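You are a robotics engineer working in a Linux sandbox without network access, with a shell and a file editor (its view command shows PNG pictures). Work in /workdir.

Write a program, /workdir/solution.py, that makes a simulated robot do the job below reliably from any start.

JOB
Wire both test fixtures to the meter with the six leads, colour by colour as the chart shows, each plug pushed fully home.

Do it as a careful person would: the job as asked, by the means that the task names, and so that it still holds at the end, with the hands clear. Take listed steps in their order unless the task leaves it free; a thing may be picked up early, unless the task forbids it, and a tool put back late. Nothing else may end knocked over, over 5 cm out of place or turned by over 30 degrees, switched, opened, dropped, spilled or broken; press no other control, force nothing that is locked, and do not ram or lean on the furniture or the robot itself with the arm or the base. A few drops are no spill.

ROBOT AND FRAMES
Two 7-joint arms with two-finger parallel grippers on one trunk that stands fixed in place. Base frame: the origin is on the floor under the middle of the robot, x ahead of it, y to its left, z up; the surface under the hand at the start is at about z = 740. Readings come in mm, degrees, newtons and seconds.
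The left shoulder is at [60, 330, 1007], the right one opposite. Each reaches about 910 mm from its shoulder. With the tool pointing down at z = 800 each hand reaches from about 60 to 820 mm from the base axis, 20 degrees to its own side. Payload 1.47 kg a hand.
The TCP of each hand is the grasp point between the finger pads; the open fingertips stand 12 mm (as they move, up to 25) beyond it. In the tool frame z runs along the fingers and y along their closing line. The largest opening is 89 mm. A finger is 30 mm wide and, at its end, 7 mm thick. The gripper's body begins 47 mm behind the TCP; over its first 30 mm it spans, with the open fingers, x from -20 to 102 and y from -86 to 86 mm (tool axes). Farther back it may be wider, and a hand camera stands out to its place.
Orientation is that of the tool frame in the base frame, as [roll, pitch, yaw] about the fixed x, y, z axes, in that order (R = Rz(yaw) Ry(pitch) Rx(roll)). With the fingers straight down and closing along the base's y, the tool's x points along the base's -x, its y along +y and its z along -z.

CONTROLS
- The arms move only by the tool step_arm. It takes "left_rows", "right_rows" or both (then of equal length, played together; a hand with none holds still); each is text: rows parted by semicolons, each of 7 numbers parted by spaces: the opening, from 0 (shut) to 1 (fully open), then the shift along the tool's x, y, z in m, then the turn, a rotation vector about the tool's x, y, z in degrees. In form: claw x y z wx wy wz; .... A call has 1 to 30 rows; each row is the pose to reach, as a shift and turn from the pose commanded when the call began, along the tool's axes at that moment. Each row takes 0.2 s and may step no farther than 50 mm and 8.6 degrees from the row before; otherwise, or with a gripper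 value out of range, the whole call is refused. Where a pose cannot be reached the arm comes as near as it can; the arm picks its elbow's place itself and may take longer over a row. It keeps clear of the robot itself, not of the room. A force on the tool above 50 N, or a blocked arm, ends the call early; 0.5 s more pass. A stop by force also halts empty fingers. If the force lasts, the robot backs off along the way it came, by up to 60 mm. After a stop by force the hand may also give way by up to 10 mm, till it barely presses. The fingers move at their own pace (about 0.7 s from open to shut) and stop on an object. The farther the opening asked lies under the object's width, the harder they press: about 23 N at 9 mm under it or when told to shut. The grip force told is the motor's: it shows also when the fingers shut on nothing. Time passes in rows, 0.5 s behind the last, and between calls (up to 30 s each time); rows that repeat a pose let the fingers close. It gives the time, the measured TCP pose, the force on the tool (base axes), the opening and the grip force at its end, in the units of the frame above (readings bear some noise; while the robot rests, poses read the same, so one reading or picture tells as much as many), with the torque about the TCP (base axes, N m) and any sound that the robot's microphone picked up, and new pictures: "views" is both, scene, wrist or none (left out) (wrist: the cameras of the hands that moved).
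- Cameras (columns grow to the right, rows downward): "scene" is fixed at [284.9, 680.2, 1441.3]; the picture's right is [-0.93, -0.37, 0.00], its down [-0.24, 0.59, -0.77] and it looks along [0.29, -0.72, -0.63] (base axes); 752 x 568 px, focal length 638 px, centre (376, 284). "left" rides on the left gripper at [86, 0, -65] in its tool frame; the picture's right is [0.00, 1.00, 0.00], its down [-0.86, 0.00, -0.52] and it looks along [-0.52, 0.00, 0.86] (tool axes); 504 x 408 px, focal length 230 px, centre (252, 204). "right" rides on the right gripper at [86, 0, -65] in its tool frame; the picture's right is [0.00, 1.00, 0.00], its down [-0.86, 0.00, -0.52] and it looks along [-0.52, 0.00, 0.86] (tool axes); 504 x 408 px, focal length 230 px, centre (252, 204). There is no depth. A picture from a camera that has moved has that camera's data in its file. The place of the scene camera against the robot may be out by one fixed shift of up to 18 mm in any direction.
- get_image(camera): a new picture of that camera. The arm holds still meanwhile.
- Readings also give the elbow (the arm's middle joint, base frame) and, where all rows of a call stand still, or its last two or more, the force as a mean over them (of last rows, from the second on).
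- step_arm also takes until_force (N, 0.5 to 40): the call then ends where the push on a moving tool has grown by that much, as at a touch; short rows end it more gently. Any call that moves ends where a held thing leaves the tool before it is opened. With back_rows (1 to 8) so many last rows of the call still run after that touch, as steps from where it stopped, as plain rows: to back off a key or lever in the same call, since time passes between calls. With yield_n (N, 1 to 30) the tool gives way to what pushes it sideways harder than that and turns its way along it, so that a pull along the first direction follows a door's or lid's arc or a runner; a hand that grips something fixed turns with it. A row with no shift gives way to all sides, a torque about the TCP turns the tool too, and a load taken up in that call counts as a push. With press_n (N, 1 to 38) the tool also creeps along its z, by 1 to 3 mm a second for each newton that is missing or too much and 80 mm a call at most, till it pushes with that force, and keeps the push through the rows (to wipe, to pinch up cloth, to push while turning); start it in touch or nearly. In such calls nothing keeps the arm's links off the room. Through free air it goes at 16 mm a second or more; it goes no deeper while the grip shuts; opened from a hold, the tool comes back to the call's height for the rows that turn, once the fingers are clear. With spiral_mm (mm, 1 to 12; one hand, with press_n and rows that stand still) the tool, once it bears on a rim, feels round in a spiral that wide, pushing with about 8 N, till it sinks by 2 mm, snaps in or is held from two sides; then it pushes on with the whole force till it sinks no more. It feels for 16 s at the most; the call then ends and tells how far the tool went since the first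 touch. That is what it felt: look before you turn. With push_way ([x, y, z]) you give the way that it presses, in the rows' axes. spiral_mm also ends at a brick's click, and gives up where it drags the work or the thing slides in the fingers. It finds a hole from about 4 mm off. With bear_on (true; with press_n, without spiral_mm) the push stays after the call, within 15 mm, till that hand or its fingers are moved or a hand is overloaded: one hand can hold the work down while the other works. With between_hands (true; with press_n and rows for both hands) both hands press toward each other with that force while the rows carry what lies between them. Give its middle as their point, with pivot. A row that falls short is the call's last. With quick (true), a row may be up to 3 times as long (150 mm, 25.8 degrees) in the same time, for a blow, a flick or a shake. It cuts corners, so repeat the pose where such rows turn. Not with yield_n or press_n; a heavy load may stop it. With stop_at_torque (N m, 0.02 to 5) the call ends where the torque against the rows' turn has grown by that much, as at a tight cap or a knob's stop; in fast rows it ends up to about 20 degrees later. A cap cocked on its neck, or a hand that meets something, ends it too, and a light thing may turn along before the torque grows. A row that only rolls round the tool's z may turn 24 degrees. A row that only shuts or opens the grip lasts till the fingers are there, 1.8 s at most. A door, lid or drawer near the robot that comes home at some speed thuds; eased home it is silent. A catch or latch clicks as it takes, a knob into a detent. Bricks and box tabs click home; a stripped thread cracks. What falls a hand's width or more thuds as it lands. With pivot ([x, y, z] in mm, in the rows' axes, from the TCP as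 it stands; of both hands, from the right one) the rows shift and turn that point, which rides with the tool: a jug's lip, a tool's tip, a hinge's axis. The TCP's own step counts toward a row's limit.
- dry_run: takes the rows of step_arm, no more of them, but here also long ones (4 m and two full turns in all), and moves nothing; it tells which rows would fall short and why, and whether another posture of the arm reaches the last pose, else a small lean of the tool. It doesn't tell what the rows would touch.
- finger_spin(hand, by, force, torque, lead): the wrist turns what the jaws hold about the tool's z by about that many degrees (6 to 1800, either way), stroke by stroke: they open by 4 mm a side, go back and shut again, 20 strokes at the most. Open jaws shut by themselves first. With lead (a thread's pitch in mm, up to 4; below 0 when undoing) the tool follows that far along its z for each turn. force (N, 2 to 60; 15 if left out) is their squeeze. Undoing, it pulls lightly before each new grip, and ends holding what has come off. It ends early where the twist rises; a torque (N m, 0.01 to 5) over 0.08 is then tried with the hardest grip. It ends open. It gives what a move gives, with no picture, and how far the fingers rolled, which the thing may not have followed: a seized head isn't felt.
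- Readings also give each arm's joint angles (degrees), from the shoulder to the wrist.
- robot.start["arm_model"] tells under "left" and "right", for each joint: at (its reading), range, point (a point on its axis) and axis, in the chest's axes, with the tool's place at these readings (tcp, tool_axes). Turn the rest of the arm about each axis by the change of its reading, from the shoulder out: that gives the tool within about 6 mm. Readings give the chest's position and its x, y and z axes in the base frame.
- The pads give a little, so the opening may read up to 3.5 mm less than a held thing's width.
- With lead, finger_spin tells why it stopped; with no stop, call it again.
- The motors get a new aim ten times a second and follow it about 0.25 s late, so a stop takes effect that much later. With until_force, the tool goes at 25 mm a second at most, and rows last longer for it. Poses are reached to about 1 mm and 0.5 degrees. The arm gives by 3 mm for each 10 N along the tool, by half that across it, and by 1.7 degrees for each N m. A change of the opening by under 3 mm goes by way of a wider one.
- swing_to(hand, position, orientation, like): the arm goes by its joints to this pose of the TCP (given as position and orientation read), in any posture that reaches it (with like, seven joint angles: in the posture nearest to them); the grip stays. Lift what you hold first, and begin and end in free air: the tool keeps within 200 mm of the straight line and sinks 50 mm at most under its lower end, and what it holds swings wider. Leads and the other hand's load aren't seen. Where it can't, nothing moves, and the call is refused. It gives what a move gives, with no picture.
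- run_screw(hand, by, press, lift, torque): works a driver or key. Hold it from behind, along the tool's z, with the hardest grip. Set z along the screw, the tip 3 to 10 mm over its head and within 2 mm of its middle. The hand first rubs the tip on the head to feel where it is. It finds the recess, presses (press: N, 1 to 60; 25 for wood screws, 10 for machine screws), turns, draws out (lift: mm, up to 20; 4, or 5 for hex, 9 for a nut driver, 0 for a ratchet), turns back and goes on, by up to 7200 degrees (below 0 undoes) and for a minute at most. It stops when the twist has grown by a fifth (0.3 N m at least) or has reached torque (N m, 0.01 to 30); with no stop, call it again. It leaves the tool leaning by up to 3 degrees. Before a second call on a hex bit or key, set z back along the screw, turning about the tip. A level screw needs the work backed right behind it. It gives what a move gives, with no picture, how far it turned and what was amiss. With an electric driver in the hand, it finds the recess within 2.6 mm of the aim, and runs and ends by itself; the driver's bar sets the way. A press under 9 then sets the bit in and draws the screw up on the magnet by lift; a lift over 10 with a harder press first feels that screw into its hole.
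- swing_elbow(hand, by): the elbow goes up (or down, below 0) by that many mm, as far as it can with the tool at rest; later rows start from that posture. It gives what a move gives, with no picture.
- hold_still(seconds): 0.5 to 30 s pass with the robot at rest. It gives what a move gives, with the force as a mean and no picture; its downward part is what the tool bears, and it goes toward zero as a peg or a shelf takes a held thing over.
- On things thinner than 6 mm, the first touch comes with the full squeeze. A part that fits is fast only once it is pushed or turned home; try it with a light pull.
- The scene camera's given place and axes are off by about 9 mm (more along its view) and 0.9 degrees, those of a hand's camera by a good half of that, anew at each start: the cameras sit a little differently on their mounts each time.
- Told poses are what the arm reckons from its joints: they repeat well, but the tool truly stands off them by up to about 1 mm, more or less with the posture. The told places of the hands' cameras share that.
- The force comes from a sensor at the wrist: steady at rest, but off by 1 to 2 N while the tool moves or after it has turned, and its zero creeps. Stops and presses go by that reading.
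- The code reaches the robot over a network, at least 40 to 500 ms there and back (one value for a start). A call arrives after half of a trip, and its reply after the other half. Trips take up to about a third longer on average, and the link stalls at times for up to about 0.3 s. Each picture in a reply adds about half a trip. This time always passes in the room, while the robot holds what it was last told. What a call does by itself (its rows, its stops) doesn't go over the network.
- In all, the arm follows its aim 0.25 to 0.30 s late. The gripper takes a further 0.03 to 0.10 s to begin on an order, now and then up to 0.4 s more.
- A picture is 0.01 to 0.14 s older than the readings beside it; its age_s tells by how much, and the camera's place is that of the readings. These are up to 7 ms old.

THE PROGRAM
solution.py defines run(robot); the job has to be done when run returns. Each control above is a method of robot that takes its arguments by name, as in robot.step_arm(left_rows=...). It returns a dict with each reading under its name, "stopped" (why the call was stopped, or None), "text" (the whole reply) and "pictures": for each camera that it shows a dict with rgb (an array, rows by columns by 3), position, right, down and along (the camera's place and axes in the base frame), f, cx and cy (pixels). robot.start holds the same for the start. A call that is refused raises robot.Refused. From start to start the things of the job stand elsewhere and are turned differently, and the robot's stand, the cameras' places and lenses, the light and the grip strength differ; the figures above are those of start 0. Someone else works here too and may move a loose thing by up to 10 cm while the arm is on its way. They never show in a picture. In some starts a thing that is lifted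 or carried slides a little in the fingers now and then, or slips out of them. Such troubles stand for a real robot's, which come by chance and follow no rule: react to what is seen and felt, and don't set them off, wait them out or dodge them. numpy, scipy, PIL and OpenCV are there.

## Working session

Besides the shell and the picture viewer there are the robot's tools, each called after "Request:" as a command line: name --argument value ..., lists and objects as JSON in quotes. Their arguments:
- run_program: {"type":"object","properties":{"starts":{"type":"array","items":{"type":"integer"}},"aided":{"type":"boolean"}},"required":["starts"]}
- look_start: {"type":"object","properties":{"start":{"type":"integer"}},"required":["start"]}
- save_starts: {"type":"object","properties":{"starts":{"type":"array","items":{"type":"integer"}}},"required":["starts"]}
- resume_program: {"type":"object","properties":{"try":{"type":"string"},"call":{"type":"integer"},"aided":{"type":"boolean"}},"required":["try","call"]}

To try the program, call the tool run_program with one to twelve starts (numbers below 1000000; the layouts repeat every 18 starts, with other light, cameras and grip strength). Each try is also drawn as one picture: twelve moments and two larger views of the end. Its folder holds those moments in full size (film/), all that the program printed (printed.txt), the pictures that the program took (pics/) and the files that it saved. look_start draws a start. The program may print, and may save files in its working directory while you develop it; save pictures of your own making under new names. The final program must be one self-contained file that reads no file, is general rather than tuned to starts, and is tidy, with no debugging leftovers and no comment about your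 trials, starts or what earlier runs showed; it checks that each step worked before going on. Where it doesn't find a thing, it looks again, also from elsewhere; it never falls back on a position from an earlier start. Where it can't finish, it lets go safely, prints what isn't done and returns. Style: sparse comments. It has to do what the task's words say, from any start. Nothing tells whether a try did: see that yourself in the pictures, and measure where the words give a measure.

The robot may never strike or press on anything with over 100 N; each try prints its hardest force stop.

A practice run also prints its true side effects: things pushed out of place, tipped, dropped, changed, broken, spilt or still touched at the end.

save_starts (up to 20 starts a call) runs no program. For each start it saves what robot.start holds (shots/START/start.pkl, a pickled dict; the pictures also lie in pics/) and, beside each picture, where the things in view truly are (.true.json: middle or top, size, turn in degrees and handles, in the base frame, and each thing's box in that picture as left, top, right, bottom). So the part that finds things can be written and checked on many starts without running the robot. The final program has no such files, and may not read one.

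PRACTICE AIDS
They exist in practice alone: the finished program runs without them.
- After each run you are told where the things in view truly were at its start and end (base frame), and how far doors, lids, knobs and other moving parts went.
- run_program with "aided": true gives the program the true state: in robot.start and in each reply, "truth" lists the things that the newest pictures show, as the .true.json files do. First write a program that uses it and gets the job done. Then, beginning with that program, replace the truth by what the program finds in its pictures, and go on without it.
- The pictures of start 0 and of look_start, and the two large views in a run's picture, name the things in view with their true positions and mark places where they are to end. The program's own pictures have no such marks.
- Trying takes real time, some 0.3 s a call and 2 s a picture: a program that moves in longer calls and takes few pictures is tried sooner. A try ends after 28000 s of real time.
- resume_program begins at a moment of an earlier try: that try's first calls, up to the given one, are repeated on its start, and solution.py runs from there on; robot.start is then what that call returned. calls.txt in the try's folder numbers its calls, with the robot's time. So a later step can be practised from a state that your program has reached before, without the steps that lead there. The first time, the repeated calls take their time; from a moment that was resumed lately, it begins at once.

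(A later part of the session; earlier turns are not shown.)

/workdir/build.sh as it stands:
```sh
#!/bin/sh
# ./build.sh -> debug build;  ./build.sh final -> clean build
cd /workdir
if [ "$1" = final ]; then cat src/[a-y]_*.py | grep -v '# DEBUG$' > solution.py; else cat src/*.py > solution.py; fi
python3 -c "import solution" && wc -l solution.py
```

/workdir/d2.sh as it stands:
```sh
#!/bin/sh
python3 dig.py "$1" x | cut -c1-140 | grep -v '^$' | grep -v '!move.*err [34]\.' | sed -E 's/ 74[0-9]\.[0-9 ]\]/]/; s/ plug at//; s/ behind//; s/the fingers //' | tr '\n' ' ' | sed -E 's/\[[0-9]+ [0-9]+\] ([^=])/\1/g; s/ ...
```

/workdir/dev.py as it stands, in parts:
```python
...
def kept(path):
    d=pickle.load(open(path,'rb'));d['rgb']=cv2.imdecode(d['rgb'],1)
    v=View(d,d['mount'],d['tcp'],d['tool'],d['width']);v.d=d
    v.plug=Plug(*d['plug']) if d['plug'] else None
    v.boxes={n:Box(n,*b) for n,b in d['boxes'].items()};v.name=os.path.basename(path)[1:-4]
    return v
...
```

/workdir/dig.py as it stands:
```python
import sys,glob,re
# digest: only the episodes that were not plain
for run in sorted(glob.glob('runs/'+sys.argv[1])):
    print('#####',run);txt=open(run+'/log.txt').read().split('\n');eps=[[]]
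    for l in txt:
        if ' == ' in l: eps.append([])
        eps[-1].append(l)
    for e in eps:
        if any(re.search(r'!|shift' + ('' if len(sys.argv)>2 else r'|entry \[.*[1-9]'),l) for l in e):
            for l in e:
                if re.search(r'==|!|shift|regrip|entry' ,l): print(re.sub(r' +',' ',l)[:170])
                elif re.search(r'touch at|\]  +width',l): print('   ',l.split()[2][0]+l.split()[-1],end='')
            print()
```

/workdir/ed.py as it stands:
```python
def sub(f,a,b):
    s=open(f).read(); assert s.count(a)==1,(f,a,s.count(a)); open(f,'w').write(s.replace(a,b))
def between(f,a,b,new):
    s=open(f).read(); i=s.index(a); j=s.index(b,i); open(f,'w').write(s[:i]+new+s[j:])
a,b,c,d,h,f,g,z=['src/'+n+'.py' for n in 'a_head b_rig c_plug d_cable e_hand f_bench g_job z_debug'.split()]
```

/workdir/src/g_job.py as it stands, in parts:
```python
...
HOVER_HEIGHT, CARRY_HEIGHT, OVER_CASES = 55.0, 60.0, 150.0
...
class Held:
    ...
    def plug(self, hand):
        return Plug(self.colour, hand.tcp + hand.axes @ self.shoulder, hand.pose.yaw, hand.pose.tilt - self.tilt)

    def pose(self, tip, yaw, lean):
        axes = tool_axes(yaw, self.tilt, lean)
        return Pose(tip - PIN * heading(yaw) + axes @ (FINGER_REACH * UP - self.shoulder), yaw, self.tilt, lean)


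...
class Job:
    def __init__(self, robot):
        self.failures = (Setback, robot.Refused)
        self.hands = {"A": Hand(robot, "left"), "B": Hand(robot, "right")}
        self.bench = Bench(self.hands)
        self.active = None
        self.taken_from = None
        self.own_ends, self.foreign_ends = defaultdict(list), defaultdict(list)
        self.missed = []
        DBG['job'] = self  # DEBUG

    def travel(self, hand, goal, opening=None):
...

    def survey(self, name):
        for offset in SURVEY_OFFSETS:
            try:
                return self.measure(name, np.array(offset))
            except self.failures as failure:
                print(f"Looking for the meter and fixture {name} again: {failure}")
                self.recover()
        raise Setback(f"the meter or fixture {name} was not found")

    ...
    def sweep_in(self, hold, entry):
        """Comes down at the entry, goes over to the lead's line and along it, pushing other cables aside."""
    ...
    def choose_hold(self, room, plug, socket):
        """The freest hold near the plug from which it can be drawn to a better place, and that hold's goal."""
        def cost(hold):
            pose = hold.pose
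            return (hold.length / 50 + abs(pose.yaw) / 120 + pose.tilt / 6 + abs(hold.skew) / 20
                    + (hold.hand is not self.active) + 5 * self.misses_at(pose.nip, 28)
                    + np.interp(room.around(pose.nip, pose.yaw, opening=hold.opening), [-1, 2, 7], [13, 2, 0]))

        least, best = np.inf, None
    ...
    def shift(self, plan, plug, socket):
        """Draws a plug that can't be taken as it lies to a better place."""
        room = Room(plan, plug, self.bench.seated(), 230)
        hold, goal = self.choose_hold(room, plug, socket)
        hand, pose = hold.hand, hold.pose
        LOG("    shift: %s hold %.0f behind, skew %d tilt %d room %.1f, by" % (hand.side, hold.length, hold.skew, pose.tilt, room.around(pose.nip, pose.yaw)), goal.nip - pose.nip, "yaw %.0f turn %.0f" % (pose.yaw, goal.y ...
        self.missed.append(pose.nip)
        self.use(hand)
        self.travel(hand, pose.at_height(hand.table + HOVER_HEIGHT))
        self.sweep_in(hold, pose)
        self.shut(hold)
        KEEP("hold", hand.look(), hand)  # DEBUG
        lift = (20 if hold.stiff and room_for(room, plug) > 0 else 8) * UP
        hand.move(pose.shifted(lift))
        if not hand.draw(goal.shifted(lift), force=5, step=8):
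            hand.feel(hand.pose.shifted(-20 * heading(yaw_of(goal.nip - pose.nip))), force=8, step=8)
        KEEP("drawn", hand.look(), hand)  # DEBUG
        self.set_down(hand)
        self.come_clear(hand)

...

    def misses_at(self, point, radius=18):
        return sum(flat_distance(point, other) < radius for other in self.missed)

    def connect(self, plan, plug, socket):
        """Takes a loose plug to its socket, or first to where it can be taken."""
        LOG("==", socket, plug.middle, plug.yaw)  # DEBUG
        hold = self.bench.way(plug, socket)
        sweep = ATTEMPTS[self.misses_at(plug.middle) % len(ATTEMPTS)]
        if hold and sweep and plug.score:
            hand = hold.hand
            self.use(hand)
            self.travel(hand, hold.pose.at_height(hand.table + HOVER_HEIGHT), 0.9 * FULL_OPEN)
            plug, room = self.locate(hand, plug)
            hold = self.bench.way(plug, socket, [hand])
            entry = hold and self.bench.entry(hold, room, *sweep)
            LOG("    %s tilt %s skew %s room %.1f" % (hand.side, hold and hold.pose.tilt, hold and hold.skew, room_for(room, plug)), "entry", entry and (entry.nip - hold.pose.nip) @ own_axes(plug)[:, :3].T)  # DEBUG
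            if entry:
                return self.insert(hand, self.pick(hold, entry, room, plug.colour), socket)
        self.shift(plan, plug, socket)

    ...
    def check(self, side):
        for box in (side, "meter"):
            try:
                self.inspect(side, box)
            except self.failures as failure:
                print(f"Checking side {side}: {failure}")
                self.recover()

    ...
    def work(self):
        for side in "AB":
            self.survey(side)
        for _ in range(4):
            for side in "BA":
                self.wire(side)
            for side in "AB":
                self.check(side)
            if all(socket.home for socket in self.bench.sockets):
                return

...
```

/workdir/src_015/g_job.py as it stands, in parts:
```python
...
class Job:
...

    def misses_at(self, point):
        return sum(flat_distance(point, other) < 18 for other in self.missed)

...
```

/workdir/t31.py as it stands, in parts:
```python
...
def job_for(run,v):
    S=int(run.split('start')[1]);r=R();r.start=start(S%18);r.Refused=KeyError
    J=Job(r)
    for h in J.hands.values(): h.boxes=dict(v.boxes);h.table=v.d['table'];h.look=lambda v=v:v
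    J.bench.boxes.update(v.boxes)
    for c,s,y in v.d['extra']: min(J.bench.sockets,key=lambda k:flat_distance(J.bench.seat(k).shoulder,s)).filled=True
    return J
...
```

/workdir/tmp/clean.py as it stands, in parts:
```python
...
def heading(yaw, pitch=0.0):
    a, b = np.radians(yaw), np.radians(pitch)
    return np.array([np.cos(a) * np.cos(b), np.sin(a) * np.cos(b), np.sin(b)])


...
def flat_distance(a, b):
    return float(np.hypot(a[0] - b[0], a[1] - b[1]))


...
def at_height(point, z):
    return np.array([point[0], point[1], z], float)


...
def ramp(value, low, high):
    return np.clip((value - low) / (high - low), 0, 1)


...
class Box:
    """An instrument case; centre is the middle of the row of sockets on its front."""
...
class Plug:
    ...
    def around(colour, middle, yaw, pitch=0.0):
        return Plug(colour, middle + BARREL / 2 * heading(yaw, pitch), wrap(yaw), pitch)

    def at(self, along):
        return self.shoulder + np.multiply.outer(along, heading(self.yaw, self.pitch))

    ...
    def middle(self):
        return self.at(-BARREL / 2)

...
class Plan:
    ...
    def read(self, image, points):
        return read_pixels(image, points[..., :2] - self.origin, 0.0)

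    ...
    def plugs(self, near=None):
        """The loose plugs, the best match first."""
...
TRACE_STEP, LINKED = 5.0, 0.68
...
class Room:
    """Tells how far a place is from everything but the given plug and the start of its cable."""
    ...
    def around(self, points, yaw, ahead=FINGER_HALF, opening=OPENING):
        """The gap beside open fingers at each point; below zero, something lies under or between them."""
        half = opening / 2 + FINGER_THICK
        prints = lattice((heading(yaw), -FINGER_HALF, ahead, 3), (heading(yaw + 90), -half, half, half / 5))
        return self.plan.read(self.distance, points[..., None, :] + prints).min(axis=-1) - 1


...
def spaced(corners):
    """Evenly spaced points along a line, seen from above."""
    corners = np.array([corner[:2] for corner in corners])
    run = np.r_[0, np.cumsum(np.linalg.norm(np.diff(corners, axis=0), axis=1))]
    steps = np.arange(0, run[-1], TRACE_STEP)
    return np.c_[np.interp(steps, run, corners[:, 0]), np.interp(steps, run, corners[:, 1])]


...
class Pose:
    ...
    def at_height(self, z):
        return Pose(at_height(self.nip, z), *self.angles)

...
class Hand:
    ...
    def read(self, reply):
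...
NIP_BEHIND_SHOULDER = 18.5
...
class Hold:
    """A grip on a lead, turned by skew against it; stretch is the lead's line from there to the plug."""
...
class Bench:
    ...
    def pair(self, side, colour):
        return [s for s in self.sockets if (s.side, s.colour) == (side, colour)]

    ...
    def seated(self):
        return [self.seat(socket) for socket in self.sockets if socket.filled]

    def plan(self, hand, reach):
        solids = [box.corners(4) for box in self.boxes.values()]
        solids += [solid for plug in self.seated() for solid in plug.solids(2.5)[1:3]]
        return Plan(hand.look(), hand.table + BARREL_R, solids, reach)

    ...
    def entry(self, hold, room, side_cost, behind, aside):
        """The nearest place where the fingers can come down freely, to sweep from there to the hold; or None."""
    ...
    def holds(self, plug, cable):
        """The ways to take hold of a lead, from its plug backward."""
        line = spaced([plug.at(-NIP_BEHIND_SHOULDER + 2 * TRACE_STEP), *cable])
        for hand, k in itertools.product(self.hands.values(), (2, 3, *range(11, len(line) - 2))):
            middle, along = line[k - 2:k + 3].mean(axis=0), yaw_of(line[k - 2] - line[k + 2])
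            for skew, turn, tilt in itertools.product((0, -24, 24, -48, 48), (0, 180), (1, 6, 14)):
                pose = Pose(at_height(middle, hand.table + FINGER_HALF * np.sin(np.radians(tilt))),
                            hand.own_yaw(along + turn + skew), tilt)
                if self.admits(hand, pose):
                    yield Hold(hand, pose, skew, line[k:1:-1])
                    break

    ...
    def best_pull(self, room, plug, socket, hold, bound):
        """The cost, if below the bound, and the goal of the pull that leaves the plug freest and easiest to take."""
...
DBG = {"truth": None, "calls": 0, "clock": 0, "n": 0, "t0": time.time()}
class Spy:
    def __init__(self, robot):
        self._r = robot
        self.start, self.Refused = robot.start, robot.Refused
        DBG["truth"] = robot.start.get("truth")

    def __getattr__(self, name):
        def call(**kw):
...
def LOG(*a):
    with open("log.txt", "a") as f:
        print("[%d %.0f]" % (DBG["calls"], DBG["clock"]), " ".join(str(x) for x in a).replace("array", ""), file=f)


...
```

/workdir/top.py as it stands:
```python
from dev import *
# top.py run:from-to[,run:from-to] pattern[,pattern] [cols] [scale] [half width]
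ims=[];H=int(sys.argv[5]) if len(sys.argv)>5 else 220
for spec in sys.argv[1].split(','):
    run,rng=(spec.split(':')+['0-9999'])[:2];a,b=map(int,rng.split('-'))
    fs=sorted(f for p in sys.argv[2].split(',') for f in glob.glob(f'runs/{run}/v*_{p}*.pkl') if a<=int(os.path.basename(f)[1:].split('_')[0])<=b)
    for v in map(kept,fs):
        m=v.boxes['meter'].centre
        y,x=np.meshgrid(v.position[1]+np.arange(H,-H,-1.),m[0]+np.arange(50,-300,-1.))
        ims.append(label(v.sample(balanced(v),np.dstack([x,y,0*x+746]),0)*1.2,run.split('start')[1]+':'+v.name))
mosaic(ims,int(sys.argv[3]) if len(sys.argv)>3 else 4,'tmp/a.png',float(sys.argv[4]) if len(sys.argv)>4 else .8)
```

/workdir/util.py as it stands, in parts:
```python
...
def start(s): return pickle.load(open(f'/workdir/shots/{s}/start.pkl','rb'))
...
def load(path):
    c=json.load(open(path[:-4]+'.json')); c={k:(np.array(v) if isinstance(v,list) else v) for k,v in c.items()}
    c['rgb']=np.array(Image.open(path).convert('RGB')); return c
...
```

```bash
cd /workdir && cp -r src src_036 && python3 - <<'E'
from ed import *
between(f,'        line = spaced([plug.at(-NIP_BEHIND_SHOULDER + 2','            middle, along =','''        line = spaced([plug.at(-NIP_BEHIND_SHOULDER + 6 * TRACE_STEP), *cable])
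        for hand, k in itertools.product(self.hands.values(), (2, 4, 6, 7, *range(15, len(line) - 2))):
''')
sub(f,'yield Hold(hand, pose, skew, line[k:1:-1])','yield Hold(hand, pose, skew, line[k:5:-1] if k > 6 else line[k:7])')
sub(g,'        self.missed = []\n','        self.missed, self.tried_holds = [], []\n')
sub(g,'''                    + (hold.hand is not self.active) + 5 * self.misses_at(pose.nip, 28)
''','''                    + (hold.hand is not self.active)
                    + 5 * sum(ramp(flat_distance(pose.nip, tried), 36, 12) for tried in self.tried_holds)
''')
sub(g,'        self.missed.append(pose.nip)\n','        self.tried_holds.append(pose.nip)\n')
sub(g,'''    def misses_at(self, point, radius=18):
        return sum(flat_distance(point, other) < radius for''','''    def misses_at(self, point):
        return sum(flat_distance(point, other) < 18 for''')
sub(g,'''            if entry:
                return self.insert''','''            if entry:
                self.tried_holds.append(hold.pose.nip)
                return self.insert''')
sub(g,'''            self.survey(side)
        for _ in range(4):''','''            self.survey(side)
        for side in "AB" * DBG["resumed"]: self.check(side)  # DEBUG
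        for _ in range(4):''')
sub(z,'''        DBG["truth"] = robot.start.get("truth")
''','''        DBG["truth"] = robot.start.get("truth")
        DBG["resumed"] = robot.start["clock"] > 5
''')
E
./build.sh && cat > t33.py <<'E'
exec(open('t31.py').read().split("if __name__")[0])
run='runs/036_start208'
for n in (162,175):
  v=kept(run+'/v%d_over.pkl'%n);J=job_for(run,v);B=J.bench;h=J.hands['B'];J.active=h
  P=B.plan(h,380);p=[p for p in P.plugs() if p.colour=='black' and abs(p.middle[1]+355)<10][0]
  room=Room(P,p,B.seated(),230);s=[s for s in B.pair('B','black') if not s.filled][0]
  for H in B.holds(p,room.cable):
    if H.length<30: print(H.hand.side,round((H.pose.nip-p.shoulder)@heading(p.yaw)),H.length,H.skew,H.pose.tilt,room.around(H.pose.nip,H.pose.yaw,opening=H.opening))
  J.tried_holds=[p.at(-18.5)]
  H,goal=J.choose_hold(room,p,s);print('->',round((H.pose.nip-p.shoulder)@heading(p.yaw)),H.skew,H.pose.tilt,goal.nip-H.pose.nip,goal.yaw-H.pose.yaw)
E
python3 t33.py
```

```text
1769 solution.py
right 2 20.0 24 14 9.878475
right -18 0.0 48 14 -1.0
-> -103 0 1 [ -90.  -107.2    0. ] 0.0
right 2 20.0 24 14 6.2751465
right -18 0.0 48 14 -1.0
-> 2 24 14 [-52.7   7.2   0. ] -13.23454487607006
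```

```bash
cd /workdir && cat >> t33.py <<'E'
  H=[H for H in B.holds(p,room.cable) if H.length<30][0]
  c,goal=B.best_pull(room,p,s,H,99);print(c,goal.nip-H.pose.nip,goal.yaw-H.pose.yaw)
E
python3 t33.py | grep -v right
```

```text
-> -103 0 1 [ -90.  -107.2    0. ] 0.0
3.5354876669290425 [-52.7   7.2   0. ] -13.23454487607006
-> 2 24 14 [-52.7   7.2   0. ] -13.23454487607006
3.535488030318517 [-52.7   7.2   0. ] -13.23454487607006
```

```bash
cd /workdir && python3 - <<'E'
from ed import *
sub(g,'[-1, 2, 7], [13, 2, 0]','[-1, 2, 7], [16, 2, 0]')
E
./build.sh
```

```text
1769 solution.py
```

Request:
resume_program --try "036_start208" --call 175

```text
start 208: the program ran to its end; ended at 420 s after 75 calls; force stops 0; side effects: none; picture: runs/037_start208/film.png
truly, at the start (base frame, mm): red test lead middle [420.0, 307.0, 743.0]; red plug middle [557.0, 315.0, 746.0], turned -100.0 degrees; red plug middle [545.0, 252.0, 746.0], turned -100.0 degrees; black test lead middle [410.0, 45.0, 743.0]; black plug middle [546.0, 62.0, 746.0], turned -97.0 degrees; black plug middle [538.0, -2.0, 746.0], turned -97.0 degrees; yellow test lead middle [311.0, 90.0, 742.0]; yellow plug middle [446.0, 108.0, 746.0], turned -96.0 degrees; yellow plug middle [439.0, 44.0, 746.0], turned -96.0 degrees; yellow test lead middle [411.0, -41.0, 743.0]; yellow plug middle [547.0, -39.0, 746.0], turned -103.0 degrees; yellow plug middle [533.0, -101.0, 746.0], turned -103.0 degrees; black test lead middle [430.0, -395.0, 743.0]; black plug middle [555.0, -366.0, 746.0], turned -94.0 degrees; black plug middle [570.0, -424.0, 746.0], turned -89.0 degrees; red test lead middle [438.0, -314.0, 743.0]
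truly, at the end (base frame, mm): red test lead middle [420.0, 307.0, 743.0]; red plug middle [557.0, 315.0, 746.0], turned -100.0 degrees; red plug middle [545.0, 252.0, 746.0], turned -100.0 degrees; black test lead middle [410.0, 45.0, 743.0]; black plug middle [546.0, 62.0, 746.0], turned -97.0 degrees; black plug middle [538.0, -2.0, 746.0], turned -97.0 degrees; yellow test lead middle [311.0, 90.0, 742.0]; yellow plug middle [446.0, 108.0, 746.0], turned -96.0 degrees; yellow test lead middle [481.0, -200.0, 760.0]; yellow plug middle [610.0, -144.0, 782.0], turned -85.0 degrees; yellow plug middle [609.0, -257.0, 782.0], turned -92.0 degrees; black test lead middle [475.0, -277.0, 752.0]; black plug middle [557.0, -359.0, 747.0], turned -151.0 degrees; black plug middle [608.0, -293.0, 782.0], turned -92.0 degrees; red test lead middle [495.0, -202.0, 756.0]; red plug middle [606.0, -329.0, 782.0], turned -93.0 degrees
Looking for the meter and fixture A again: too few sockets were seen
Looking for the meter and fixture A again: too few sockets were seen
Looking for the meter and fixture A again: too few sockets were seen
Looking for the meter and fixture A again: too few sockets were seen
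Looking for the meter and fixture A again: too few sockets were seen
Stopped: the meter or fixture A was not found
Not done: red plug at fixture A1, black plug at fixture A2, yellow plug at fixture A3, red plug at meter A, black plug at meter A, yellow plug at meter A, yellow plug at fixture B1, black plug at fixture B2, red plug at fixture B3, red plug at meter B, black plug at meter B, yellow plug at meter B
```

```bash
cd /workdir && cat > mkresume.py <<'E'
# mkresume.py RUN : writes that run's calibration into the debug build
import sys,glob,pickle,numpy as np
cal={}
for f in sorted(glob.glob('runs/%s/v*_survey0.pkl'%sys.argv[1])):
    d=pickle.load(open(f,'rb'))
    cal[d['side']]=(list(map(float,d['mount'])),float(d['table']),{n:(list(map(float,c)),float(y)) for n,(c,y) in d['boxes'].items()})
open('src/zz_resume.py','w').write('''

CAL = %r


def RESUME(job, name):
    hand = job.hands[name]
    mount, hand.table, boxes = CAL[hand.side]
    hand.mount = np.array(mount)
    hand.boxes = {n: Box(n, np.array(boxes[n][0]), boxes[n][1]) for n in ("meter", name)}
    job.bench.boxes.update(hand.boxes)
'''%cal)
E
python3 mkresume.py 036_start208 && python3 - <<'E'
from ed import *
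sub(g,'''    def survey(self, name):
''','''    def survey(self, name):
        if DBG["resumed"]: return RESUME(self, name)  # DEBUG
''')
E
./build.sh
```

```text
1781 solution.py
```

Request:
resume_program --try "036_start208" --call 175

```text
start 208: the program ran to its end; ended at 677 s after 230 calls; force stops 0; side effects: none; picture: runs/038_start208/film.png
truly, at the start (base frame, mm): red test lead middle [420.0, 307.0, 743.0]; red plug middle [557.0, 315.0, 746.0], turned -100.0 degrees; red plug middle [545.0, 252.0, 746.0], turned -100.0 degrees; black test lead middle [410.0, 45.0, 743.0]; black plug middle [546.0, 62.0, 746.0], turned -97.0 degrees; black plug middle [538.0, -2.0, 746.0], turned -97.0 degrees; yellow test lead middle [311.0, 90.0, 742.0]; yellow plug middle [446.0, 108.0, 746.0], turned -96.0 degrees; yellow plug middle [439.0, 44.0, 746.0], turned -96.0 degrees; yellow test lead middle [411.0, -41.0, 743.0]; yellow plug middle [547.0, -39.0, 746.0], turned -103.0 degrees; yellow plug middle [533.0, -101.0, 746.0], turned -103.0 degrees; black test lead middle [430.0, -395.0, 743.0]; black plug middle [555.0, -366.0, 746.0], turned -94.0 degrees; black plug middle [570.0, -424.0, 746.0], turned -89.0 degrees; red test lead middle [438.0, -314.0, 743.0]
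truly, at the end (base frame, mm): red test lead middle [472.0, 153.0, 761.0]; red plug middle [603.0, 241.0, 782.0], turned -89.0 degrees; red plug middle [592.0, 71.0, 782.0], turned -85.0 degrees; black test lead middle [475.0, 108.0, 761.0]; black plug middle [604.0, 205.0, 782.0], turned -89.0 degrees; black plug middle [595.0, 36.0, 782.0], turned -85.0 degrees; yellow test lead middle [477.0, 91.0, 760.0]; yellow plug middle [605.0, 169.0, 782.0], turned -89.0 degrees; yellow plug middle [598.0, 0.0, 782.0], turned -85.0 degrees; yellow test lead middle [497.0, -161.0, 759.0]; yellow plug middle [610.0, -144.0, 782.0], turned -85.0 degrees; yellow plug middle [609.0, -257.0, 782.0], turned -92.0 degrees; black test lead middle [512.0, -189.0, 769.0]; black plug middle [607.0, -108.0, 782.0], turned -85.0 degrees; black plug middle [608.0, -293.0, 782.0], turned -93.0 degrees; red test lead middle [510.0, -181.0, 759.0]
All twelve plugs are home.
```

```bash
cd /workdir && ./d2.sh '038*' 300; ./d2.sh '036_start195' 260;  ./d2.sh '036_start198' 260
```

```text
# runs/038_start208 !check yellow fixture B1 -0.7999999999999349 !check black fixture B2 0.10000000000004428 !check red fixture B3 1.1359842577723518e-13 !check red meter B -0.3999999999999093 !check yellow meter B 1.1329218580191719e-13 
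[18] black meter B [ 552.8 -354.8] -60.0 shift: right hold 20, skew 24 tilt 14 room 4.8, by [-52.7 7.2 0. ] yaw -36 turn -13 t0.4 w12.7 


# runs/036_start195 
[132] red meter B [ 556.5 -114.2] -15.0 shift: right hold 50, skew 0 tilt 1 room -1.0, by [-33.6 -20.1 0. ] yaw -10 turn -14 t6.6!SETBACK came down on something 
[167] red meter B [ 557.2 -116.] -15.0 shift: right hold 80, skew 0 tilt 1 room -1.0, by [-43.3 -25. 0. ] yaw 9 turn 0 t4.0!SETBACK came down on something 
[180] red meter B [ 556.5 -115.2] -15.0 shift: right hold 110, skew 0 tilt 1 room -1.0, by [-84.3 -70.7 0. ] yaw 23 turn 0 t4.0!SETBACK came down on something 
[193] red meter B [ 558. -116.] -15.0 shift: right hold 140, skew 0 tilt 1 room -1.0, by [-49.2 8.7 0. ] yaw 18 turn 0 t1.1 w2.4!jerk after 7 [2.8 1.5 0.2] !jerk after 2 [4.6 2.3 0.4] 
[214] red meter B [ 557.2 -117.2] -10.0 shift: right hold 225, skew 0 tilt 1 room -1.0, by [ 29.5 -167.4 0. ] yaw -79 turn 0 t5.8!SETBACK came down on something 
[227] red meter B [ 556.5 -117.2] -10.0 shift: right hold 80, skew 0 tilt 1 room -1.0, by [-55. -95.3 0. ] yaw 5 turn 0 t7.2!SETBACK came down on something 
[240] red meter B [ 557.2 -117.2] -10.0 shift: left hold 45, skew 0 tilt 1 room -1.0, by [-45.1 -27.3 0. ] yaw -6 turn -18 t1.3 w2.9 


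# runs/036_start198 
[289] red meter A [737.5 325.] 25.0 shift: left hold 65, skew 0 tilt 1 room 21.5, by [-59.9 -18.9 0. ] yaw 25 turn 7 t0.5 w2.8 
[334] red meter A [678.8 307.8] 35.0 shift: left hold 115, skew 0 tilt 1 room 4.5, by [-145.7 -53. 0. ] yaw 27 turn 0 t0.4 w2.1 
[353] red meter A [561.2 242.] 35.0 left tilt 6 skew 0 room -1.0 entry [-18. 0.] 
```

```bash
cd /workdir && python3 top.py 036_start195:0-170 over 4 0.85 200; grep -E '==|plan' runs/036_start195/log.txt | head -14 | cut -c1-120
```

```text
[35 62]   plan r-195>B2:1.52 y-56>B0:1.62 b-254>B1:2.15 y8>m5:2.36
[35 62] == red plug at fixture B3 [ 520.  -195.   746.3] 0.0
[59 106]   plan y-56>B0:1.16 y8>m5:1.57 b-254>B1:2.04 y-56>m5:2.36
[59 106] == yellow plug at fixture B1 [525.8 -56.  746.3] -5.0
[88 162]   plan y6>m5:1.08 b-254>m4:1.23 b-254>B1:2.12 r-130>m3:2.18
[88 162] == yellow plug at meter B [529.    6.  746.3] 30.0
[110 202]   plan b-254>m4:0.70 r-130>m3:1.48 b-254>B1:1.59 b-317>B1:2.00
[110 202] == black plug at meter B [ 445.  -254.   746.3] -5.0
[132 246]   plan r-114>m3:1.52 b-337>B1:1.52
[132 246] == red plug at meter B [ 556.5 -114.2  746.3] -15.0
[145 275]   plan r-114>m3:1.52 b-337>B1:1.52
[145 275] == black plug at fixture B2 [ 454.  -337.   746.3] -40.0
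[167 315]   plan r-116>m3:1.35
[167 315] == red plug at meter B [ 557.2 -116.   746.3] -15.0
```

View /workdir/tmp/a.png

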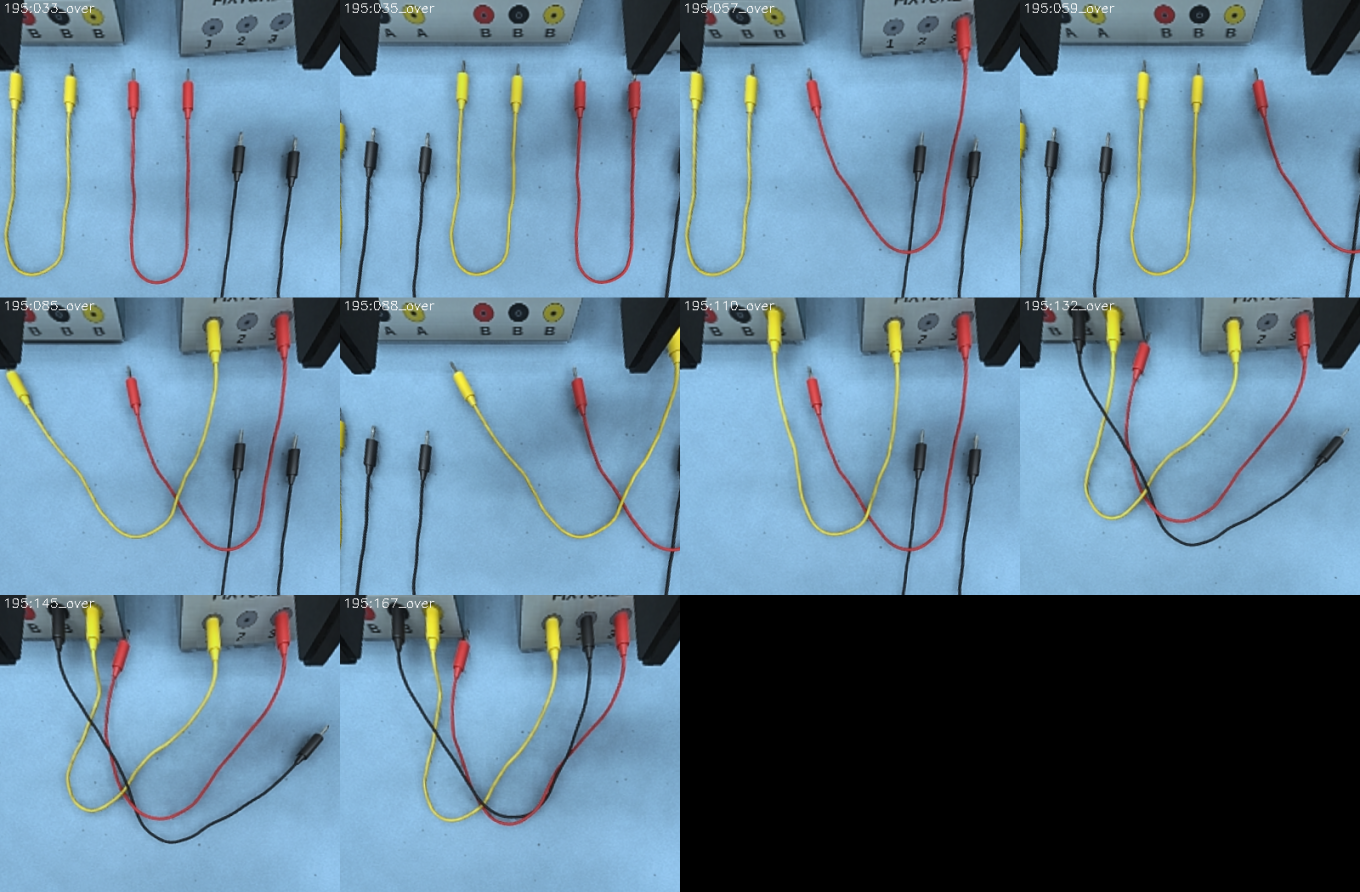

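```bash
cd /workdir && python3 mkresume.py 036_start195 && python3 - <<'E'
from ed import *
sub(g,'''        self.travel(hand, pose.at_height(hand.table + HOVER_HEIGHT))
        self.sweep_in(hold, pose)
''','''        entry = self.bench.entry(hold, room, side_cost=0.5, behind=18, aside=36) or pose
        LOG("    entry", entry.nip - pose.nip)  # DEBUG
        self.travel(hand, entry.at_height(hand.table + HOVER_HEIGHT))
        self.sweep_in(hold, entry)
''')
E
./build.sh
```

```text
1783 solution.py
```

Request:
resume_program --try "036_start195" --call 167

```text
start 195: the program ran to its end; ended at 704 s after 214 calls; force stops 0; side effects: none; picture: runs/039_start195/film.png
truly, at the start (base frame, mm): red test lead middle [338.0, 383.0, 743.0]; red plug middle [472.0, 405.0, 746.0], turned -94.0 degrees; red plug middle [467.0, 342.0, 746.0], turned -94.0 degrees; black test lead middle [321.0, 96.0, 743.0]; black plug middle [456.0, 115.0, 746.0], turned -96.0 degrees; black plug middle [449.0, 51.0, 746.0], turned -96.0 degrees; yellow test lead middle [346.0, 190.0, 743.0]; yellow plug middle [479.0, 218.0, 746.0], turned -92.0 degrees; yellow plug middle [477.0, 154.0, 746.0], turned -92.0 degrees; yellow test lead middle [401.0, -17.0, 743.0]; yellow plug middle [535.0, 8.0, 746.0], turned -93.0 degrees; yellow plug middle [531.0, -56.0, 746.0], turned -93.0 degrees; black test lead middle [316.0, -273.0, 743.0]; black plug middle [451.0, -255.0, 746.0], turned -96.0 degrees; black plug middle [445.0, -318.0, 746.0], turned -96.0 degrees; red test lead middle [393.0, -161.0, 743.0]
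truly, at the end (base frame, mm): red test lead middle [477.0, 200.0, 766.0]; red plug middle [571.0, 313.0, 782.0], turned -79.0 degrees; red plug middle [573.0, 123.0, 782.0], turned -90.0 degrees; black test lead middle [453.0, 171.0, 759.0]; black plug middle [578.0, 278.0, 782.0], turned -79.0 degrees; black plug middle [573.0, 87.0, 782.0], turned -90.0 degrees; yellow test lead middle [457.0, 145.0, 759.0]; yellow plug middle [585.0, 242.0, 782.0], turned -79.0 degrees; yellow plug middle [573.0, 51.0, 782.0], turned -90.0 degrees; yellow test lead middle [446.0, -142.0, 755.0]; yellow plug middle [573.0, -93.0, 782.0], turned -90.0 degrees; yellow plug middle [562.0, -218.0, 782.0], turned -86.0 degrees; black test lead middle [449.0, -154.0, 759.0]; black plug middle [573.0, -57.0, 782.0], turned -90.0 degrees; black plug middle [565.0, -254.0, 782.0], turned -85.0 degrees; red test lead middle [461.0, -159.0, 761.0]
All twelve plugs are home.
```

```bash
cd /workdir && grep -v stands runs/039_start195/log.txt | sed -n 10,50p | cut -c1-130
```

```text
[16 342]     !check black plug at meter B 0.10000000000003373
[16 342]     !check yellow plug at meter B 0.20000000000004842
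[18 345]   seen r(558,-116,-15|0.81)
[18 345]   links [90.]
[18 345]   plan r-116>m3:1.35
[18 345] == red plug at meter B [ 558.  -116.   746.3] -15.0
[18 345]     shift: right hold 45 behind, skew 0 tilt 1 room -1.0, by [-34.6 -21.1   0. ] yaw -3 turn -14
[18 345]     entry [ -0.9 -15.    0. ]
[23 358]     touch at 0.9
[25 360]     width 3.2
[34 377]     box B [-0.2  0.  -0. ] -0.4
[36 381]     box meter [-0.5 -0.1 -0. ] 0.1
[38 384]   seen r(527,-140,-20|0.97)
[38 384]   links [92.]
[38 384]   plan r-140>m3:0.07
[38 384] == red plug at meter B [ 527.2 -140.   746.3] -20.0
[40 388]     hover [ 532.5 -141.9  746.3] yaw -18.5 pitch 0.0 score 1.00 
[40 388]     right tilt 6 skew 0 room 12.2 entry [0. 0.]
[43 394]     touch at 1.1
[45 396]     light 12.8 [ 0.1 -0.2  0.3] [-0.  -0.2 -0.2]
[47 399]     width 12.8
[49 400]     grip [ 531.2 -142.6  768.1] yaw -18.6 pitch 0.0 score 0.75 
[52 411]     carried [542.  -22.1 782.2] yaw 0.2 pitch -0.1 score 0.00 
[52 411]     slide 0.3 0.2 width 12.8
[52 411]       hole score 0.88
[54 416]     probe [11.  -0.   0.2] [-1.8 -0.2  0.6] tilt 6 [-0.9  0.5  0. ] lean 0
[55 418]     push [-17.7   0.   -2.4] [-1.6  0.  -0.7] snap
[56 418]     pushed out 1.0000000000000584
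[62 428]   seen r(462,343,-5|0.96) r(467,407,-5|0.94)
[62 428]   seen y(471,156,0|0.97) y(474,220,0|0.96)
[62 428]   seen b(450,118,-5|0.98) b(444,54,-5|0.95)
[62 428]   plan y220>A2:0.84 b54>m1:0.94 r407>A0:1.00 b118>A1:1.72
[62 428] == yellow plug at fixture A3 [473.5 219.8 746.7] 0.0
[64 433]     hover [479.2 218.9 746.7] yaw -1.8 pitch 0.0 score 1.00 
[64 433]     left tilt 6 skew 0 room 32.4 entry [0. 0.]
[67 439]     touch at 0.9
[69 441]     light 12.8 [-0.1 -0.2 -0.1] [0.1 0.1 0.1]
[71 444]     width 12.8
[73 445]     grip [477.7 221.  769.2] yaw -1.8 pitch 0.0 score 0.78 
[76 453]     carried [553.1 237.3 782.7] yaw 11.1 pitch -0.2 score 0.00 
[76 453]     slide 0.5 0.1 width 12.8
```

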